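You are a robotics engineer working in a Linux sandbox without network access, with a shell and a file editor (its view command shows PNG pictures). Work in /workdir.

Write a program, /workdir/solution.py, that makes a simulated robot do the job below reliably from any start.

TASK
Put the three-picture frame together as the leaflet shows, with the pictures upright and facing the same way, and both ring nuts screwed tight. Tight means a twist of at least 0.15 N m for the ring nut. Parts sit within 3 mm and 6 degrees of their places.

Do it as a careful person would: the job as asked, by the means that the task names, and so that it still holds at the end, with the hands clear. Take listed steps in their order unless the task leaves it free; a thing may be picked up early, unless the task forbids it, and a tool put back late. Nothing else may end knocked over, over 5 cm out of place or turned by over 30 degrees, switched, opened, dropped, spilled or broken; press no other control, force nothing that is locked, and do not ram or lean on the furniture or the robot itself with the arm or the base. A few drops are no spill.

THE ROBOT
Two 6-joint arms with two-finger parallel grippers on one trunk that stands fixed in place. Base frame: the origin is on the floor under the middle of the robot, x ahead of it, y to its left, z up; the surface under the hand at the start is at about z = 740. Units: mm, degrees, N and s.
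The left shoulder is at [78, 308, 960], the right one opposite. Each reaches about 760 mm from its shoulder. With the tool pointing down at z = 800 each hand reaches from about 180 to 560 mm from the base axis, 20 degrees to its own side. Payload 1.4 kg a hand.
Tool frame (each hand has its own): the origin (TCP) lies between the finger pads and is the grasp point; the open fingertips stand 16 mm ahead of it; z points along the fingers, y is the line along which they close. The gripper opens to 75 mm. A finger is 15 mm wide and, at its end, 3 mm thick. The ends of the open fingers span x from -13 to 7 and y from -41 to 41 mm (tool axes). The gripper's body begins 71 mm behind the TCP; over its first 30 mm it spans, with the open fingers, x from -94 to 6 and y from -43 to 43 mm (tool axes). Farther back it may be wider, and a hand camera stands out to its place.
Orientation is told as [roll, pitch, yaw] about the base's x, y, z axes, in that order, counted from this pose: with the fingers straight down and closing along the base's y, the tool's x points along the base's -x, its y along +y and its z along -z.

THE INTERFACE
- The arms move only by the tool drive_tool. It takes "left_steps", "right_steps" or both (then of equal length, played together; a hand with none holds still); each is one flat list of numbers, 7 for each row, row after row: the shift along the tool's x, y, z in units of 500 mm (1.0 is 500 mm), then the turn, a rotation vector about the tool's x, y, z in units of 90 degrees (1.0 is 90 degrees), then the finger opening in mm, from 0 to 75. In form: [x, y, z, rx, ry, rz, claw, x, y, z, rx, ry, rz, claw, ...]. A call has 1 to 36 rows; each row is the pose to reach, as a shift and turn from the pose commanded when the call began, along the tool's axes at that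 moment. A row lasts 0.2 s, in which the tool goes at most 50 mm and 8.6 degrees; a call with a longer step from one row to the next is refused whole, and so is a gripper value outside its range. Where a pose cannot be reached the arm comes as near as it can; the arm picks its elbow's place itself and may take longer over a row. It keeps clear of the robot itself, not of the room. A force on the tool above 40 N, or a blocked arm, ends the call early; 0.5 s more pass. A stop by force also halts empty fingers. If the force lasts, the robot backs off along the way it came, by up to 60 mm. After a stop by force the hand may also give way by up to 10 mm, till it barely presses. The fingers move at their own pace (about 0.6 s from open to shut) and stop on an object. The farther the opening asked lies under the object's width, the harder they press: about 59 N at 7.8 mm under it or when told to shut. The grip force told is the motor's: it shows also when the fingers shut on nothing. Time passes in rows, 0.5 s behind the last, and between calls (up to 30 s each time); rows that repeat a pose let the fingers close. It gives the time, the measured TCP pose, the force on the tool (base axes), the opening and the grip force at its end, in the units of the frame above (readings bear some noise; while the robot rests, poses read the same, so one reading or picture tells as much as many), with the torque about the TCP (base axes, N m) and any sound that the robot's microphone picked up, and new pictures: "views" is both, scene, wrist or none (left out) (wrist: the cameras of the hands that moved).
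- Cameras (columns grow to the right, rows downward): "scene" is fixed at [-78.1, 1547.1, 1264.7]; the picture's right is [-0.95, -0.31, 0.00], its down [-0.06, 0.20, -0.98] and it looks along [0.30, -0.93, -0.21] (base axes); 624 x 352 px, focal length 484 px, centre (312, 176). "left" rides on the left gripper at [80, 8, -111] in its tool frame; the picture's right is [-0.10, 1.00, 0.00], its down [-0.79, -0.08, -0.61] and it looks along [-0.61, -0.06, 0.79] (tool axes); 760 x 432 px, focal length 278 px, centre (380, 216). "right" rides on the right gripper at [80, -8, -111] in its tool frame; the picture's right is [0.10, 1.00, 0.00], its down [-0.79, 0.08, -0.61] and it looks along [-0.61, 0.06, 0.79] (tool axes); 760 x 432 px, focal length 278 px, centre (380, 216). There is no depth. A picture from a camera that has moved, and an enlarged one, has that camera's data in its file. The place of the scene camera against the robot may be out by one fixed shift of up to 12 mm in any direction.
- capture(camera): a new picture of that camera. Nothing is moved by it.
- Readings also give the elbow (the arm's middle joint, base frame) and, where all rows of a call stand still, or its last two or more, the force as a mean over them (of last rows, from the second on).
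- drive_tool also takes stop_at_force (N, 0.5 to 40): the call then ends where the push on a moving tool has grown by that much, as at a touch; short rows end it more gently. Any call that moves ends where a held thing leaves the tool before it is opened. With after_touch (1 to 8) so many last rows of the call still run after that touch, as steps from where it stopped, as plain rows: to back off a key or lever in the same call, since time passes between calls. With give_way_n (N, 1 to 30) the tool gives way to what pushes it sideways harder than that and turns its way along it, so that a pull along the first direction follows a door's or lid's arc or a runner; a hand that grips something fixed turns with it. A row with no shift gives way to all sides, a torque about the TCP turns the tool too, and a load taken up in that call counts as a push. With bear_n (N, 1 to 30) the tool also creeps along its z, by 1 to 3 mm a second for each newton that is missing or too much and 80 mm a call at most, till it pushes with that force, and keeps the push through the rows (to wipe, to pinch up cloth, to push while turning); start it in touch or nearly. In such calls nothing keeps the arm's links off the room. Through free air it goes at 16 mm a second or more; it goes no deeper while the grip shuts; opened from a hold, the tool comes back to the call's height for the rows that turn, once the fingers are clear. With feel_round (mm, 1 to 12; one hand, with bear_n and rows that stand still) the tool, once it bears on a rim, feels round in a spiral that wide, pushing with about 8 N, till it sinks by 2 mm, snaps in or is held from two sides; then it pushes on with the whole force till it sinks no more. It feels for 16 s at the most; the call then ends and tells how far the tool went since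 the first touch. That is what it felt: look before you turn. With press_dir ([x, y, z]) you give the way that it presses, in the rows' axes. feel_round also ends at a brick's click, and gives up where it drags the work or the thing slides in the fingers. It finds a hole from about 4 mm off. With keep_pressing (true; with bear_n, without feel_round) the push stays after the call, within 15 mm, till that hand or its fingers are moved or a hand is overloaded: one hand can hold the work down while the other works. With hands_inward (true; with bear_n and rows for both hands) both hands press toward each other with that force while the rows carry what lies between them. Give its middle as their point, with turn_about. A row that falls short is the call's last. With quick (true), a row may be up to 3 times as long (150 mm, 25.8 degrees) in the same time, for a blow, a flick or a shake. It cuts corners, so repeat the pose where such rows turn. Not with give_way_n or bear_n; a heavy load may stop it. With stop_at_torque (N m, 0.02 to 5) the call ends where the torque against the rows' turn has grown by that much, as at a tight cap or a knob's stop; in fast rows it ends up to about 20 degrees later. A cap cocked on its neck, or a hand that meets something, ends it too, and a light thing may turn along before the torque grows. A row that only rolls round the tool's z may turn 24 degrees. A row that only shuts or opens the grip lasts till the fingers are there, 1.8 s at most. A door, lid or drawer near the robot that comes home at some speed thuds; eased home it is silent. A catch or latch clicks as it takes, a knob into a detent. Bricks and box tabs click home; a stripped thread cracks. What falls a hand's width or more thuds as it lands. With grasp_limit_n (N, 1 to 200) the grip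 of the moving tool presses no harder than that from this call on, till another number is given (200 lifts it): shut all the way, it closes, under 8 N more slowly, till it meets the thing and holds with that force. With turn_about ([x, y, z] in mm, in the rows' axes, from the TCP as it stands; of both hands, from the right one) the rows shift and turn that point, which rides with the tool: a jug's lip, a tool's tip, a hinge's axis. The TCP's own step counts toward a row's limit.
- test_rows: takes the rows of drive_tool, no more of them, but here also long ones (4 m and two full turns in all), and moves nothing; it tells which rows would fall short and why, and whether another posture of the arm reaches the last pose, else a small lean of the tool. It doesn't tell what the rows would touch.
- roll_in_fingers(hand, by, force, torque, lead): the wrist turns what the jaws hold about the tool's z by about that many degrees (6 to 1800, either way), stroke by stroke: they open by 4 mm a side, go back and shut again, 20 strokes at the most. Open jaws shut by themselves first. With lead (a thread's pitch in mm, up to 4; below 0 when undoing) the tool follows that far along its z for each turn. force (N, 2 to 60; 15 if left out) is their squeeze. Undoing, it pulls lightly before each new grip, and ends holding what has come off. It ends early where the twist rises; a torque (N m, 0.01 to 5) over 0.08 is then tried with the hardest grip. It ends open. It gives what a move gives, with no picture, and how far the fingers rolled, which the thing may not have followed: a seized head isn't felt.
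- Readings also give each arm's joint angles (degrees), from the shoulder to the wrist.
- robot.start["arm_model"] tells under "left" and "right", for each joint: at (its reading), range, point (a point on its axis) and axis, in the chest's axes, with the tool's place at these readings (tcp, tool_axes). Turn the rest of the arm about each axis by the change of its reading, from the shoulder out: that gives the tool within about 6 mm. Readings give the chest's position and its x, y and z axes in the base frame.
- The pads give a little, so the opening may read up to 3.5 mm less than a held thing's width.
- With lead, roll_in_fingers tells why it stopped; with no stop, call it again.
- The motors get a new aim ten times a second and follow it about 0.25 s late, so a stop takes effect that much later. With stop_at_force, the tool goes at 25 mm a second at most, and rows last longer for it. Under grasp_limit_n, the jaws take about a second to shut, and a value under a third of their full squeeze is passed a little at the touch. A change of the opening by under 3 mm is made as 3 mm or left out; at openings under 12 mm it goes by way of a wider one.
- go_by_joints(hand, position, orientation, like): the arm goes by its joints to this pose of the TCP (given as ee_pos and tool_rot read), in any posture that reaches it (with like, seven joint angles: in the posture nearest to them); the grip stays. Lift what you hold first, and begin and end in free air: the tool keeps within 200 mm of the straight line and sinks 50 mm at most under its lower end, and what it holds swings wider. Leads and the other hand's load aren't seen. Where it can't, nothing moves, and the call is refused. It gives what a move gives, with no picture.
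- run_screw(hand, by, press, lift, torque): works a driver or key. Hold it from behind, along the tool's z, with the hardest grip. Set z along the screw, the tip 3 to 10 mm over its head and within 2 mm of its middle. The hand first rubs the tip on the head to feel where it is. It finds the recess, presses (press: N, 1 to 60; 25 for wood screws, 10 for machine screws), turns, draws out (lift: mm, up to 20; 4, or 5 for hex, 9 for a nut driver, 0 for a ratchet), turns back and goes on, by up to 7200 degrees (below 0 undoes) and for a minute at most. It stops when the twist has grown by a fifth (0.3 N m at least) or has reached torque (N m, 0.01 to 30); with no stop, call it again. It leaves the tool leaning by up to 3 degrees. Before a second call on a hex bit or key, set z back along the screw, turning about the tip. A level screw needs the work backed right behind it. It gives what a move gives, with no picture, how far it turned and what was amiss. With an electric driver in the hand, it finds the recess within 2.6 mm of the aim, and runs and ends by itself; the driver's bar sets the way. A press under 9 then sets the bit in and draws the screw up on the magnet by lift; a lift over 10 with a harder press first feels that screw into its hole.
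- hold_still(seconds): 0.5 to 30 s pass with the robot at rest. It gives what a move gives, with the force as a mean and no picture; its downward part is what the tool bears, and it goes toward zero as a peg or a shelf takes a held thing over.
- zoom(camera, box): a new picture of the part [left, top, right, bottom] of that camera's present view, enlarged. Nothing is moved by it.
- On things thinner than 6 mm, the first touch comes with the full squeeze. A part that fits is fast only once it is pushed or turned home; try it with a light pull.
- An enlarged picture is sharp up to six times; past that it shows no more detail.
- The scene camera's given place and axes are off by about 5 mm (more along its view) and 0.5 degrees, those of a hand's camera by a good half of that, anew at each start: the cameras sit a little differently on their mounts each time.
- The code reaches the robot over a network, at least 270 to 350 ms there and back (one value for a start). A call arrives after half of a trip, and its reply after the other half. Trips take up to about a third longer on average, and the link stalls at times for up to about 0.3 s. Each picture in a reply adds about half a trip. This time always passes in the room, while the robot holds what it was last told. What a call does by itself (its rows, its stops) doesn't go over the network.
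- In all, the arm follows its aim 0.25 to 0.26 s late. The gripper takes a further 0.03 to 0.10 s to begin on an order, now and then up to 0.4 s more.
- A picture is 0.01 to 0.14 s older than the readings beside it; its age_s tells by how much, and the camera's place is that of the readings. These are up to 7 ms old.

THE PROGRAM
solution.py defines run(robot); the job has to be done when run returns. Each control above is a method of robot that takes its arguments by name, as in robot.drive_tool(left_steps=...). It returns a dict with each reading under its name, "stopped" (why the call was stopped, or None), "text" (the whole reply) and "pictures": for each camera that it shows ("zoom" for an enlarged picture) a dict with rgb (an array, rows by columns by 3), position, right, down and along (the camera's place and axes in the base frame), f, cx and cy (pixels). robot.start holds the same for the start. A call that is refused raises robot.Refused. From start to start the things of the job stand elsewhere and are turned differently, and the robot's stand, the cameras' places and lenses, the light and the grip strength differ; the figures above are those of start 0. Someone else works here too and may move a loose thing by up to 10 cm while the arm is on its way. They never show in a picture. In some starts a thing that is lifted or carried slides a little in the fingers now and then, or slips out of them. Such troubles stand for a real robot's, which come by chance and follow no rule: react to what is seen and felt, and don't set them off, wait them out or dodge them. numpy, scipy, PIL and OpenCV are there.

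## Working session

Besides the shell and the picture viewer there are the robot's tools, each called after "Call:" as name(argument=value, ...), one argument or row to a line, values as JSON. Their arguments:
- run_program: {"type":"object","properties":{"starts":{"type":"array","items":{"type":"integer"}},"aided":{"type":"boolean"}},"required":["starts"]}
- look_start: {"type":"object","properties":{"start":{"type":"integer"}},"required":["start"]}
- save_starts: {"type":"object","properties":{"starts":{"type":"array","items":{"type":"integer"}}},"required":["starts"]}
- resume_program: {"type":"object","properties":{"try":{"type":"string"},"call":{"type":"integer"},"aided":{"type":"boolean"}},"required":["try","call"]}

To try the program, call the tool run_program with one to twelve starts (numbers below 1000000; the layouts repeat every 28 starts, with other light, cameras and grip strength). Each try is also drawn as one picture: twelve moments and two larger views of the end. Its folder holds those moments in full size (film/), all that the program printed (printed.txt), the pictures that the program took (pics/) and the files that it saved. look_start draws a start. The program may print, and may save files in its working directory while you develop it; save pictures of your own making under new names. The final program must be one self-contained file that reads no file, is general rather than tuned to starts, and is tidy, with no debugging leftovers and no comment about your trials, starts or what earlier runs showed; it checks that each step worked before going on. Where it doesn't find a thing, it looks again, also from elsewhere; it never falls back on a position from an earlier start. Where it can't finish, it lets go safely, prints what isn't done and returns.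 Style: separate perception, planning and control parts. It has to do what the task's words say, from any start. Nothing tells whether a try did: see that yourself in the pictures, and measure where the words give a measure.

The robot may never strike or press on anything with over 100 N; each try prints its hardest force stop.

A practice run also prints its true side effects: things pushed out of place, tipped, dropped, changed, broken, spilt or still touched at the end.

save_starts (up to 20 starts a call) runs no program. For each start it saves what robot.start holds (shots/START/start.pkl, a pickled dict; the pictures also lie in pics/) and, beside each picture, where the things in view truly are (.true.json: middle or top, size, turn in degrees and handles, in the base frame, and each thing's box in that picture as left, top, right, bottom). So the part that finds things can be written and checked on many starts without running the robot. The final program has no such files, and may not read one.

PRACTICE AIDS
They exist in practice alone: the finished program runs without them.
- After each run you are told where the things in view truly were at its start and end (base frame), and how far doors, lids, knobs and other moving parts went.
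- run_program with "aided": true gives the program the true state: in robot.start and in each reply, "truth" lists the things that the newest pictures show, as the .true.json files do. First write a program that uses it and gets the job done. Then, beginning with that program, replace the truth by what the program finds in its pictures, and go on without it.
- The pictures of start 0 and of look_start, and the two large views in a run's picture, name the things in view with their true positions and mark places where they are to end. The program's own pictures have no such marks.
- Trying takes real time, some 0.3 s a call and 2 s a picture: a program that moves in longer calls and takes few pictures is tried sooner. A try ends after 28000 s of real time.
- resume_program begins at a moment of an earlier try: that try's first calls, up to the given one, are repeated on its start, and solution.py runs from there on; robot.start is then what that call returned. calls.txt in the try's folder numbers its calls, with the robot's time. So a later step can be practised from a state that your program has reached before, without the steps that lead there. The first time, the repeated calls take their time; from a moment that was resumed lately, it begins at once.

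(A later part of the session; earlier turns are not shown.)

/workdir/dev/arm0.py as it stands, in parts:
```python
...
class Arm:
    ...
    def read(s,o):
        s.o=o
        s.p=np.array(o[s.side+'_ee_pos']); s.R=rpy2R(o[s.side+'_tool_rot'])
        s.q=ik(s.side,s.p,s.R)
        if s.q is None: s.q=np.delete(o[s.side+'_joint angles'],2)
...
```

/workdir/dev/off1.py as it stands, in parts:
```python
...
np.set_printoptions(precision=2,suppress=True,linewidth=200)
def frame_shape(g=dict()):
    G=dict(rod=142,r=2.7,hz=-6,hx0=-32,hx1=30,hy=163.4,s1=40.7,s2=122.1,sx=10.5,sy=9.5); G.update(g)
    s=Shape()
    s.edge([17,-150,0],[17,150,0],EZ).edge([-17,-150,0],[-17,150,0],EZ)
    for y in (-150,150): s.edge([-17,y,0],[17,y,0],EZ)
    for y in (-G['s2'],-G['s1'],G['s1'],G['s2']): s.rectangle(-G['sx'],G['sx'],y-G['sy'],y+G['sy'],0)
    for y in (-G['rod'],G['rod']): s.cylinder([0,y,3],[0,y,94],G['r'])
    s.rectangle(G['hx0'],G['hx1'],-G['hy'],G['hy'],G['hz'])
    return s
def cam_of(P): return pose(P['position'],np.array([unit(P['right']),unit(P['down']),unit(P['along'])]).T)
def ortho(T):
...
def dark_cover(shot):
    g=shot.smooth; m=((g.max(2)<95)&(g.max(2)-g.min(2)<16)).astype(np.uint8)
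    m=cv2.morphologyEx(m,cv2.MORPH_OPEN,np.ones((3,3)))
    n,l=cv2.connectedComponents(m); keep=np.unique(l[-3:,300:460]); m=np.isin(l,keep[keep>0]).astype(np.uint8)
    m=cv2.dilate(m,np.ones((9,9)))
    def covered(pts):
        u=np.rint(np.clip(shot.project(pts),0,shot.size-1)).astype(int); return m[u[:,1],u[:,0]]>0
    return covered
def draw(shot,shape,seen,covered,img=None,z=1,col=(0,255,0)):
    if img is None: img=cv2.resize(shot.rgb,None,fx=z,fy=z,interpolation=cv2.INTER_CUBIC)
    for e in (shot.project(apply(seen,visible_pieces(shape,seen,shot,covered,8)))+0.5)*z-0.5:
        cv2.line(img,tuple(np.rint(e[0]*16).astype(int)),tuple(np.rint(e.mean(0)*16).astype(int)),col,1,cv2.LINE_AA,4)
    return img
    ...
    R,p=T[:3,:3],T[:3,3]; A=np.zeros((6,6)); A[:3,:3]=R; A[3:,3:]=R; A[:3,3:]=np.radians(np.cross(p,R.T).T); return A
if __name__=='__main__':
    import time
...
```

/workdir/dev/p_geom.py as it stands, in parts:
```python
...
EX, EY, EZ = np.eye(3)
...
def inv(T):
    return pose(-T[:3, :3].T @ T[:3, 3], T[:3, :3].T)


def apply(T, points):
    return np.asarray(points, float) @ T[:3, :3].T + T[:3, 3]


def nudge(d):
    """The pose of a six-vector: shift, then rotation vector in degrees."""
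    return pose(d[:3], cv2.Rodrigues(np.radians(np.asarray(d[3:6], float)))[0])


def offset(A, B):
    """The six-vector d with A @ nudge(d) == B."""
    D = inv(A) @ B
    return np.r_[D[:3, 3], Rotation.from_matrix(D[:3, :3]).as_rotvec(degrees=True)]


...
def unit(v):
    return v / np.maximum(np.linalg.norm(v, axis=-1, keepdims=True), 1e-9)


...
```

```bash
cd /workdir && cat > dev/p_fit.py <<'EOF'
# ======================================================================================
# Perception: fitting outlines of known shapes to pictures
# ======================================================================================

# The way in which the colour changes on leaving a thing across its edge; ANY has no fixed way.
ANY, DARK, TEAL, BRASS, GOLD, PALE = range(6)
TINTS = np.array([[0, 0, 0], [0.4, 0.4, 0.2], [0.7, -0.28, -0.28], [-0.25, -0.25, 0.8], [-0.5, -0.5, 0.3],
                  [-0.15, -0.3, -0.55]], np.float32)
OPPONENT = np.array([[1 / 3, 0.8, 0.4], [1 / 3, -0.8, 0.4], [1 / 3, 0.0, -0.8]], np.float32)


class Shot:
    """One picture, whole or enlarged, with the pixel maths of its camera."""

    def __init__(self, picture):
        self.rgb = np.asarray(picture["rgb"])[..., :3]
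        self.f = float(picture["f"])
        self.centre = np.array([picture["cx"], picture["cy"]], float) - 0.5
        self.size = np.array(self.rgb.shape[1::-1], float)
        self.smooth = cv2.GaussianBlur(self.rgb.astype(np.float32), (0, 0), 0.7)
        self._edge_maps = {}

    def project(self, points):
        return self.f * points[..., :2] / np.maximum(points[..., 2:], 1.0) + self.centre

    def rays(self, pixels):
        pixels = np.asarray(pixels, float)
        return np.concatenate([(pixels - self.centre) / self.f, np.ones(pixels.shape[:-1] + (1,))], -1)

    def inside(self, pixels, margin=0.0):
        return np.all((pixels >= margin) & (pixels <= self.size - 1 - margin), axis=-1)

    def lookup(self, image, pixels):
        u = np.rint(np.clip(pixels, 0, self.size - 1)).astype(int)
        return image[u[..., 1], u[..., 0]]

    def edge_maps(self, tint, blur):
        """For twelve outward directions: how well an edge of this tint is supported within `blur` pixels."""
        if (tint, 0) not in self._edge_maps:
            image = cv2.GaussianBlur(self.smooth, (0, 0), 0.7)
            value = image.mean(2) if tint == ANY else image @ TINTS[tint]
            gx, gy = (cv2.Sobel(value, cv2.CV_32F, i, 1 - i, scale=0.125) for i in (1, 0))
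            size = np.hypot(gx, gy) + 1e-6
            contrast = (size / (cv2.blur(image.mean(2), (7, 7)) + 25)) ** 2
            strength = contrast / (contrast + 0.035 ** 2)
            agree = [(gx * np.float32(np.cos(a)) + gy * np.float32(np.sin(a))) / size for a in np.arange(12) * np.pi / 6]
            self._edge_maps[tint, 0] = [(255 * strength * (c if tint == ANY else np.maximum(c, 0)) ** 6).astype(np.uint8)
                                        for c in agree]
        if (tint, blur) not in self._edge_maps:
            reach = np.ones((blur | 1, blur | 1), np.uint8)
            self._edge_maps[tint, blur] = np.array([cv2.GaussianBlur(cv2.dilate(m, reach), (0, 0), blur / 2)
                                                    for m in self._edge_maps[tint, 0]])
        return self._edge_maps[tint, blur]


class Shape:
    """Straight edges and cylinders that show in a picture, and the boxes that hide what lies behind them."""

    def __init__(self):
        self.edges, self.cylinders, self.boxes = [], [], []

    def ridge(self, a, b, face, other, tint, crease=ANY):
        """A convex edge between two faces; `crease` is its tint where both show, or None if it is not to be used."""
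        self.edges.append((np.array([a, b], float), np.array([face, other], float), tint, crease, False))

    def mark(self, a, b, face, outward, tint):
        """A border within one face, or of a face whose neighbour does not matter."""
        self.edges.append((np.array([a, b], float), np.array([face, outward], float), tint, tint, True))

    def prism(self, corners, z0, z1, tint, crease=ANY, bottom=True):
        """A prism over a counter-clockwise polygon."""
        corners = np.c_[corners, np.zeros(len(corners))]
        sides = np.cross(unit(np.roll(corners, -1, 0) - corners), EZ)
        for k, (a, b) in enumerate(zip(corners, np.roll(corners, -1, 0))):
            self.ridge(a + z1 * EZ, b + z1 * EZ, EZ, sides[k], tint, crease)
            if bottom:
                self.ridge(a + z0 * EZ, b + z0 * EZ, -EZ, sides[k], tint, crease)
            if np.cross(sides[k - 1], sides[k])[2] > 0:
                self.ridge(a + z0 * EZ, a + z1 * EZ, sides[k - 1], sides[k], tint, crease)

    def cylinder(self, a, b, radius, tint):
        self.cylinders.append((np.array(a, float), np.array(b, float), radius, tint))

    def solid(self, low, high):
        self.boxes.append((np.array(low, float), np.array(high, float)))

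    def outline(self, eye):
        """The edges seen from this point: their ends, ordered so that the outside lies to the left, and tints."""
        found = []
        for ends, faces, tint, crease, flat in self.edges:
            facing = faces @ unit(eye - ends.mean(0))
            if flat:
                if facing[0] > 0.1:
                    found.append((ends, faces[1], tint))
            elif facing.min() > 0.05:
                if crease is not None:
                    found.append((ends, faces[1], crease))
            elif facing.max() > 0.03:
                found.append((ends, faces.sum(0), tint))
        for a, b, radius, tint in self.cylinders:
            axis = unit(b - a)
            toward = eye - a - axis * (axis @ (eye - a))
            near = min(radius / np.linalg.norm(toward), 0.99)
            for sign in (-1, 1):
                out = radius * (near * unit(toward) + sign * np.sqrt(1 - near ** 2) * np.cross(axis, unit(toward)))
                found.append((np.array([a + out, b + out]), out, tint))
        return [(ends if np.cross(ends[1] - ends[0], ends[0] - eye) @ out > 0 else ends[::-1], tint)
                for ends, out, tint in found]

    def hides(self, eye, points, grow=-0.4):
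        """Which of the points lie behind one of the boxes, seen from the eye."""
        ray = points - eye
        ray = np.where(np.abs(ray) < 1e-6, 1e-6, ray)
        hidden = np.zeros(len(points), bool)
        for low, high in self.boxes:
            a, b = (low - grow - eye) / ray, (high + grow - eye) / ray
            enter, leave = np.minimum(a, b).max(1), np.maximum(a, b).min(1)
            hidden |= (enter < leave) & (enter < 1) & (leave > 0)
        return hidden


def visible_pieces(shape, seen, shot, covered, length):
    """Cuts the outline of a shape, at the pose `seen` in the camera, into pieces of about `length` pixels."""
    eye = inv(seen)[:3, 3]
    pieces, tints = [np.zeros((0, 2, 3))], []
    for (a, b), tint in shape.outline(eye):
        ends = apply(seen, [a, b])
        span = shot.f * np.linalg.norm(np.cross(unit(ends[0]), unit(ends[1])))
        if ends[:, 2].max() < 20 or span < 4:
            continue
        trim = min(0.2, (1.5 + shot.f / 600) / span)
        points = a + (b - a) * np.linspace(trim, 1 - trim, min(int(span / length) + 1, 200) + 1)[:, None]
        pieces.append(np.stack([points[:-1], points[1:]], 1))
        tints += [tint] * (len(points) - 1)
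    pieces = np.concatenate(pieces)
    points = pieces.reshape(-1, 3)
    in_camera = apply(seen, points)
    good = (in_camera[:, 2] > 20) & shot.inside(shot.project(in_camera), 3) & ~shape.hides(eye, points)
    good[good] = ~covered(in_camera[good])
    good = good.reshape(-1, 2).all(1)
    return pieces[good], np.array(tints, int)[good]


def outward(ends):
    return unit(ends[..., 1, :] - ends[..., 0, :]) @ np.array([[0.0, -1.0], [1.0, 0.0]])


def pixel_jacobian(shot, seen, points, normals):
    """Pixels that each point moves along its normal for a unit nudge of the shape."""
    c = apply(seen, points)
    pull = shot.f / c[:, 2:] * np.c_[normals, -(normals * c[:, :2]).sum(1) / c[:, 2]] @ seen[:3, :3]
    return np.c_[pull, np.radians(np.cross(points, pull))]


def edge_candidates(shot, ends, tints, reach, count=4):
    """The strongest edges across each piece: their outward distances from it in pixels and their strengths."""
    along = np.linspace(0, 1, 10)[None, :, None, None]
    across = np.arange(-reach - 2, reach + 2.01, 0.5)
    grid = (ends[:, None, None, 0] * (1 - along) + ends[:, None, None, 1] * along
            + across[:, None] * outward(ends)[:, None, None])
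    flat = grid.reshape(-1, len(across), 2).astype(np.float32)
    strip = cv2.remap(shot.smooth, flat[..., 0], flat[..., 1], cv2.INTER_CUBIC, borderMode=cv2.BORDER_REPLICATE)
    profile = strip.reshape(len(ends), 10, -1, 3).mean(1)
    profile = cv2.GaussianBlur(profile, (0, 1), sigmaX=1.0 if shot.f < 500 else 2.0, borderType=cv2.BORDER_REPLICATE)
    change = profile[:, 2:] - profile[:, :-2]
    slope = np.where(tints[:, None] == ANY, np.linalg.norm(change @ OPPONENT, axis=2),
                     np.einsum("nwc,nc->nw", change, TINTS[tints]))
    left, mid, right = slope[:, :-2], slope[:, 1:-1], slope[:, 2:]
    size = np.where((mid > left) & (mid >= right) & (mid > 0), mid / (profile[:, 2:-2].mean(2) + 25), 0)
    where = across[2:-2] + 0.25 * (left - right) / np.minimum(left - 2 * mid + right, -1e-6)
    best = np.argsort(-size, axis=1)[:, :count]
    size = np.take_along_axis(size, best, 1)
    return np.where(size > 0, np.take_along_axis(where, best, 1), 0), size ** 2 / (size ** 2 + 0.022 ** 2)


class Fit:
    """A shape's pose in the camera, the information (inverse covariance) that the pictures gave about it,
    the share of its outline that was found, and the number of pieces in that outline."""

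    def __init__(self, seen, information, support, pieces):
        self.seen, self.information, self.support, self.pieces = seen, information, support, pieces


def refine(shape, seen, shots, covered, spread, slack=(2.0, 0.8, 0.5), prior=None):
    """Pulls the outline onto the edges nearby. `spread` is the covariance of the pose `prior`; `slack` tells
    how far off, in mm, edges are looked for in each round."""
    prior = seen if prior is None else prior
    stiffness = np.linalg.inv(spread)
    fit = Fit(seen, np.zeros((6, 6)), 0.0, 0)
    for give in slack:
        rows = []
        for shot in shots:
            pieces, tints = visible_pieces(shape, seen, shot, covered, 14 * (shot.f / 278) ** 0.5)
            if len(pieces):
                ends = shot.project(apply(seen, pieces))
                per_mm = shot.f / apply(seen, pieces.mean(1))[:, 2]
                where, strength = edge_candidates(shot, ends, tints, int(np.clip(2.5 * give * np.median(per_mm), 3, 40)))
                rows.append((pixel_jacobian(shot, seen, pieces.mean(1), outward(ends)), where, strength,
                             np.hypot(0.35, 0.08 * per_mm), give * per_mm))
        if not rows:
            break
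        J, where, strength, noise, width = (np.concatenate(part) for part in zip(*rows))
        home, step = offset(seen, prior), np.zeros(6)
        for part in np.linspace(0, 1, 10):
            sigma = np.maximum(width, 1.5 * noise) ** (1 - part) * (1.5 * noise) ** part
            weight = strength * np.exp(-0.5 * ((where - (J @ step)[:, None]) / sigma[:, None]) ** 2)
            weight /= weight.sum(1, keepdims=True) + 0.15
            scaled = weight * (1.5 / sigma[:, None]) ** 2
            information = J.T @ (scaled.sum(1)[:, None] * J)
            step = np.linalg.solve(information + stiffness, J.T @ (scaled * where).sum(1) + stiffness @ home)
        seen = seen @ nudge(step)
        fit = Fit(seen, information, float(weight.sum(1).mean() / 0.87), len(J))
    return fit


def search(shape, seen, shot, covered, spread, blurs=(15, 9, 9, 5, 5, 3), tries=1000):
    """Random search, within the covariance `spread`, for the pose whose outline lies best on edges."""
    rng = np.random.default_rng(0)
    pieces, tints = visible_pieces(shape, seen, shot, covered, 10)
    if len(pieces) < 4:
        return seen
    keep = np.unique(np.linspace(0, len(pieces) - 1, 160).astype(int))
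    pieces, tints = pieces[keep], tints[keep]
    stiffness = np.linalg.inv(spread)
    steps = rng.multivariate_normal(np.zeros(6), spread, 3 * tries)
    for blur in blurs:
        R = seen[:3, :3] @ Rotation.from_rotvec(steps[:, 3:], degrees=True).as_matrix()
        moved = pieces.reshape(-1, 3) @ R.transpose(0, 2, 1) + apply(seen, steps[:, :3])[:, None]
        ends = shot.project(moved).reshape(len(steps), -1, 2, 2)
        normals, middle = outward(ends), ends.mean(2)
        direction = np.rint(np.arctan2(normals[..., 1], normals[..., 0]) * 6 / np.pi).astype(int) % 12
        u = np.rint(np.clip(middle, 0, shot.size - 1)).astype(int)
        hits = np.zeros(direction.shape)
        for tint in np.unique(tints):
            k = tints == tint
            hits[:, k] = shot.edge_maps(tint, blur)[direction[:, k], u[:, k, 1], u[:, k, 0]] / 255
        score = np.where(shot.inside(middle), hits, 0.25).mean(1) - 0.004 * np.einsum("ni,ij,nj->n", steps, stiffness, steps)
        elite = steps[np.argsort(-score)[:40]]
        scatter = rng.multivariate_normal(np.zeros(6), 0.5 * np.cov(elite.T) + 1e-3 * spread, tries)
        parents = elite[(40 * rng.random(tries) ** 2).astype(int)]
        steps = np.r_[elite, parents + scatter * rng.choice([0.3, 1.0], (tries, 1))]
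    return seen @ nudge(elite[0])


EOF
python3 - <<'EOF'
s=open('/workdir/dev/off1.py').read()
a=s.index('def frame_shape'); b=s.index('def cam_of')
s=s[:a]+'''FG=dict(rod=142,r=2.7,s1=40.7,s2=122.1,sx=10.5,sy=9.5,w=17,bz=-2.6,hz=-6.5,hin=17.8,top=98,lean=0)
def frame_shape(g=dict()):
    G=dict(FG); G.update(g)
    s=Shape(); w=G['w']
    for k in (-1,1):
        s.ridge([k*w,-150,0],[k*w,150,0],EZ,k*EX,DARK,None)
        s.ridge([-w,k*150,0],[w,k*150,0],EZ,k*EY,DARK,None)
        s.mark([k*w,-140,G['bz']],[k*w,140,G['bz']],k*EX,EZ,GOLD)
        s.mark([k*G['hin'],-148,G['hz']],[k*G['hin'],148,G['hz']],k*EX,-EZ,DARK)
        s.cylinder([0,k*G['rod'],3],[0,k*(G['rod']+G['lean']),84],G['r'],BRASS)
        for y in (-G['s2'],-G['s1'],G['s1'],G['s2']):
            s.mark([k*G['sx'],y-G['sy'],0],[k*G['sx'],y+G['sy'],0],EZ,k*EX,DARK)
            s.mark([-G['sx'],y+k*G['sy'],0],[G['sx'],y+k*G['sy'],0],EZ,k*EY,DARK)
    return s
'''+s[b:]
s=s.replace("visible_pieces(shape,seen,shot,covered,8)))","visible_pieces(shape,seen,shot,covered,8)[0]))")
s=s.replace("if __name__=='__main__':",'''def bundle(make,G,free,views,rounds=4,lens=True,give=1.0):
    """views: dicts with shots, seen, cov, group. Solves shape numbers, poses, and focal length per group."""
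    from scipy.linalg import solve
    G=dict(G); groups=sorted({v['group'] for v in views}); nf=len(free); nl=2*len(groups)
    for it in range(rounds):
        H=np.zeros((nf+nl,nf+nl)); b=np.zeros(nf+nl); tot=[]
        sh=make(G); shs=[make({**G,k:G[k]+1e-3}) for k in free]
        for v in views:
            f=refine(sh,v['seen'],v['shots'],v['cov'],v.get('spread',np.eye(6)*100),(give,0.5)); v['seen']=seen=f.seen; v['fit']=f
            Js=[];rs=[];ws=[]
            for shot in v['shots']:
                L=14*(shot.f/278)**.5
                pc,ti=visible_pieces(sh,seen,shot,v['cov'],L)
                if not len(pc): continue
                ends=shot.project(apply(seen,pc)); n=outward(ends); per=shot.f/apply(seen,pc.mean(1))[:,2]
                wh,st=edge_candidates(shot,ends,ti,int(np.clip(2*np.median(per),3,30))); noise=np.hypot(.35,.08*per)
                w=st*np.exp(-.5*(wh/(3*noise[:,None]))**2); k=w.argmax(1); i=np.arange(len(k)); r=wh[i,k]; w=w[i,k]/noise**2
                J=np.zeros((len(r),nf+nl+6)); J[:,-6:]=pixel_jacobian(shot,seen,pc.mean(1),n)
                for j,s2 in enumerate(shs):
                    p2,_=visible_pieces(s2,seen,shot,v['cov'],L)
                    if len(p2)==len(pc): J[:,j]=((shot.project(apply(seen,p2)).mean(1)-ends.mean(1))*n).sum(1)/1e-3
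                u=ends.mean(1)-shot.centre; gi=nf+2*groups.index(v['group'])
                J[:,gi]=(u*n).sum(1)/100; J[:,gi+1]=(u*n).sum(1)*(u**2).sum(1)/shot.f**2/100
                Js.append(J); rs.append(r); ws.append(w)
            J=np.concatenate(Js); r=np.concatenate(rs); w=np.concatenate(ws); tot.append(np.sqrt((w*r*r).sum()/w.sum()))
            A=J.T@(w[:,None]*J); c=J.T@(w*r); K=np.linalg.inv(A[-6:,-6:]+np.eye(6)*1e-2)
            H+=A[:-6,:-6]-A[:-6,-6:]@K@A[-6:,:-6]; b+=c[:-6]-A[:-6,-6:]@K@c[-6:]
        H+=np.diag([0.3]*nf+[0.01 if lens else 1e6]*nl); x=np.linalg.solve(H,b); sd=np.sqrt(np.diag(np.linalg.inv(H)))
        for j,k in enumerate(free): G[k]+=x[j]
        print('rms %.3f sup %.3f'%(np.mean(tot),np.mean([v['fit'].support for v in views])),' '.join('%s=%.2f(%.2f)'%(k,G[k],sd[j]) for j,k in enumerate(free)))
    if lens: print('lens %',[(g,x[nf+2*i:nf+2*i+2],sd[nf+2*i:nf+2*i+2]) for i,g in enumerate(groups)])
    return G
if __name__=='__main__':''')
open('/workdir/dev/off1.py','w').write(s)
EOF
python3 dev/off1.py > dev/pnp.txt; awk '{print $4}' dev/pnp.txt | sort | awk 'NR%6==1' | tr '\n' ' '
cat > t.py <<'EOF'
exec(open('dev/off1.py').read().split("if __name__")[0])
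D=pickle.load(open('dev/pnp.pkl','rb')); SS={}
views=[]
for (d,n),v in D.items():
    if v['sup']<0.7 or n.endswith('b'): continue
    if d not in SS: SS[d]=pickle.load(open(d+'/shots.pkl','rb'))
    sh=Shot(SS[d][n]); views.append(dict(shots=[sh],seen=v['seen'],cov=dark_cover(sh),group=d[-2:]+v['side'][0]))
print(len(views))
bundle(frame_shape,FG,['rod','r','s1','s2','sx','sy','w','bz','hz','hin','lean'],views[::2],rounds=3)
EOF
python3 t.py
```

```text
0.73 0.76 0.77 0.78 0.78 0.78 0.79 0.79 0.80 0.80 0.81 0.82 0.83 0.83 0.85 0.85 0.87 0.90 0.92 0.94 0.96 0.97 0.98 113
rms 0.454 sup 0.844 rod=141.19(0.06) r=2.12(0.01) s1=40.55(0.03) s2=121.63(0.04) sx=10.33(0.02) sy=9.30(0.02) w=17.13(0.02) bz=-1.96(0.06) hz=-4.74(0.10) hin=19.23(0.05) lean=0.44(0.10)
rms 0.308 sup 0.905 rod=141.11(0.05) r=2.10(0.01) s1=40.57(0.03) s2=121.61(0.04) sx=10.32(0.02) sy=9.29(0.01) w=17.14(0.02) bz=-1.88(0.06) hz=-4.75(0.09) hin=19.50(0.05) lean=0.39(0.10)
rms 0.301 sup 0.908 rod=141.10(0.05) r=2.10(0.01) s1=40.57(0.03) s2=121.61(0.04) sx=10.32(0.02) sy=9.29(0.01) w=17.10(0.02) bz=-1.91(0.06) hz=-5.12(0.10) hin=19.47(0.05) lean=0.34(0.10)
lens % [('10l', array([0.7 , 0.02]), array([0.36, 0.18])), ('10r', array([1.47, 0.46]), array([0.41, 0.2 ])), ('t2l', array([0.55, 0.6 ]), array([0.28, 0.17])), ('t2r', array([-0.27,  0.58]), array([0.33, 0.22])), ('t4l', array([ 0.03, -0.99]), array([1.82, 3.15])), ('t4r', array([0.31, 0.03]), array([0.31, 0.2 ]))]
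```

```bash
cd /workdir; ls; ls dev runs; cat mk.sh; cat dev/kin.py dev/arm0.py
```

```text
dev
dump.py
k0.py
lib0.py
mk.sh
mont.py
pics
runs
shots
solution.py
start0
t.py
view
dev:
arm0.py
e1.py
e2.py
e3.py
e4.py
kin.py
off1.py
off2.py
p_fit.py
p_geom.py
pnp.pkl
pnp.txt

runs:
002_start8
003_start8
004_start8
005_start2
006_start3
007_start10
007_start2
007_start4
#!/bin/bash
sed '/^if __name__/,$d' dev/kin.py > solution.py; cat dev/arm0.py $1 >> solution.py
import numpy as np
from scipy.spatial.transform import Rotation as Rot
R0=np.diag([-1.,1.,-1.])
def rpy2R(r): return Rot.from_euler('xyz',r,degrees=True).as_matrix()@R0
def R2rpy(R): return Rot.from_matrix(R@R0).as_euler('xyz',degrees=True)
def rx(a): c,s=np.cos(np.radians(a)),np.sin(np.radians(a)); return np.array([[1,0,0],[0,c,-s],[0,s,c]])
def ry(a): c,s=np.cos(np.radians(a)),np.sin(np.radians(a)); return np.array([[c,0,s],[0,1,0],[-s,0,c]])
def rz(a): c,s=np.cos(np.radians(a)),np.sin(np.radians(a)); return np.array([[c,-s,0],[s,c,0],[0,0,1]])
BASE={'left':np.array([60.,300,960]),'right':np.array([60.,-300,960])}
SGN={'left':-1,'right':1}
def fk(side,q):
    s=SGN[side]; q1,q2,q4,q5,q6,q7=q
    A=rz(s*q1); p=BASE[side]+A@[20,0,0]
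    A=A@ry(q2); p=p+A@[0,0,264]
    A=A@ry(q4-90); p=p+A@[245,0,60]
    A=A@ry(q5-90); p=p+A@[0,0,-74]
    A=A@rx(-s*(q6-90))@rz(-s*q7); p=p+A@[-44,0,-166.3]
    return p,A@R0
def ik(side,p,R):
    s=SGN[side]; A=R@R0
    w=np.asarray(p,float)-A@[-44,0,-166.3]-BASE[side]
    az=np.degrees(np.arctan2(w[1],w[0]))
    B=rz(-az)@A
    th=np.degrees(np.arctan2(B[0,2],B[2,2])); a=np.degrees(np.arcsin(-B[1,2])); b=np.degrees(np.arctan2(B[1,0],B[1,1]))
    v=np.array([np.hypot(w[0],w[1])-20,0,w[2]])-ry(th)@[0,0,-74]
    d=np.hypot(v[0],v[2]); l2=np.hypot(245,60)
    c=(d*d-264**2-l2**2)/(2*264*l2)
    if abs(c)>1: return None
    e=np.arccos(c); q2=np.degrees(np.arctan2(v[0],v[2])-np.arctan2(l2*np.sin(e),264+l2*np.cos(e)))
    q4=np.degrees(e+np.arctan2(60,245))
    return np.array([s*az,q2,q4,th+180-q2-q4,90-s*a,-s*b])
if __name__=='__main__':
    import pickle
    np.set_printoptions(precision=2,suppress=True)
    for k in range(0,20,5):
        S=pickle.load(open(f'shots/{k}/start.pkl','rb'))
        for side in BASE:
            q=np.delete(S['arm_model'][side]['at'],2)
            p,R=fk(side,q)
            print(p-S[side+'_ee_pos'],R2rpy(R)-S[side+'_tool_rot'],ik(side,S[side+'_ee_pos'],rpy2R(S[side+'_tool_rot']))-q)
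    p,R=fk('right',[30.3, 21.0, 75.2, 61.9, 101.9, 28.4]); print(p,R2rpy(R),ik('right',p,R))
    p,R=fk('left',[30.3, 21.0, 75.2, 61.9, 121.9, 78.4]); print(p,R2rpy(R),ik('left',p,R))
import pickle
np.set_printoptions(precision=2,suppress=True,linewidth=200)
LOG=[]
FR=np.array([0.25,0.7,0.65,0.45,0.35,0.35])
class Arm:
    def __init__(s,robot,side):
        s.r=robot; s.side=side; s.g=75
        s.read(robot.start)
        s.cp,s.cR=s.p,s.R
        s.lag={1:FR.copy(),-1:-FR.copy()}
    def read(s,o):
        s.o=o
        s.p=np.array(o[s.side+'_ee_pos']); s.R=rpy2R(o[s.side+'_tool_rot'])
        s.q=ik(s.side,s.p,s.R)
        if s.q is None: s.q=np.delete(o[s.side+'_joint angles'],2)
    def send(s,qs,**kw):
        poses=[fk(s.side,q) for q in qs]
        for k in range(0,len(poses),36):
            rows=[]
            for p,R in poses[k:k+36]:
                rows+=list(s.cR.T@(p-s.cp)/500)+list(Rot.from_matrix(s.cR.T@R).as_rotvec(degrees=True)/90)+[s.g]
            o=s.r.drive_tool(**{s.side+'_steps':[float(x) for x in rows]},**kw)
            s.cp,s.cR=p,R
            s.read(o)
        return o
    def follow(s,qs,dead=0.06,learn=True,tag='',**kw):
        prev=s.q.copy(); off=ik(s.side,s.cp,s.cR)-s.q; out=[]; sg=np.zeros(6); run=np.zeros(6)
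        for q in qs:
            d=q-prev
            for j in range(6):
                if abs(d[j])>dead:
                    k=int(np.sign(d[j])); run[j]=(run[j] if k==sg[j] else 0)+abs(d[j]); sg[j]=k; off[j]=s.lag[k][j]; prev[j]=q[j]
            out.append(np.where(sg!=0,q,s.q)+off)
        o=s.send(out,**kw)
        if learn:
            for j in range(6):
                if run[j]>0.6: s.lag[sg[j]][j]+=0.4*(out[-1][j]-s.q[j]-s.lag[sg[j]][j])
        pt,Rt=fk(s.side,qs[-1])
        print(tag,s.side[0],'t',o['time'],'to',pt,'err',s.p-pt,'dq',s.q-qs[-1],'off',out[-1]-s.q,o['stopped'] or '')
        LOG.append((tag,s.side,qs[-1],out[-1],s.q,sg,run))
        return o
    def go(s,p,R,step=25,**kw):
        p=np.array(p,float)
        rv=Rot.from_matrix(s.R.T@R).as_rotvec()
        n=int(max(1,np.ceil(np.linalg.norm(p-s.p)/step),np.ceil(np.degrees(np.linalg.norm(rv))/5)))
        qs=[ik(s.side,s.p+(p-s.p)*i/n,s.R@Rot.from_rotvec(rv*i/n).as_matrix()) for i in range(1,n+1)]
        for q in qs: assert q is not None and abs(q[3])<87 and abs(q[5])<117,(q,p)
        return s.follow(qs,**kw)
    def goj(s,p,R,**kw):
        q=ik(s.side,p,R); assert q is not None and abs(q[3])<87 and abs(q[5])<117,(q,p)
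        n=2
        while True:
            qs=[s.q+(q-s.q)*i/n for i in range(n+1)]
            P=[fk(s.side,x) for x in qs]
            if max(max(np.linalg.norm(a[0]-b[0])/30,Rot.from_matrix(a[1].T@b[1]).magnitude()/0.09) for a,b in zip(P,P[1:]))<1: break
            n+=1
        return s.follow(qs[1:],**kw)
    def shot(s,name,box=None):
        o=s.r.capture(camera=s.side) if box is None else s.r.zoom(camera=s.side,box=[float(b) for b in box])
        pic=list(o['pictures'].values())[0]
        SHOTS[name]=dict(pic,q=s.q.copy(),p=s.p.copy(),R=s.R.copy(),side=s.side,g=o.get(s.side+'_grip_width'),truth=o.get('truth'))
        return pic
    def zoomat(s,name,P,z):
        o=s.o; R=s.R; sg=1 if s.side=='left' else -1
        c=s.p+R@[80,8*sg,-111]; v=R.T@(np.array(P)-c)
        M=np.array([[-0.1*sg,1,0],[-0.79,-0.08*sg,-0.61],[-0.61,-0.06*sg,0.79]])
        v=M@v; u=np.array([380,216])+277.6*v[:2]/v[2]; h=np.array([380,216])/z
        u=np.clip(u,h,np.array([760,432])-h)
        return s.shot(name,np.r_[u-h,u+h])
SHOTS={}
def truth(robot):
    T={}
    for t in robot.start['truth']: T.setdefault(t['name'],[]).append(t)
    return T
def save():
    pickle.dump(LOG,open('log.pkl','wb')); pickle.dump(SHOTS,open('shots.pkl','wb'))
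```

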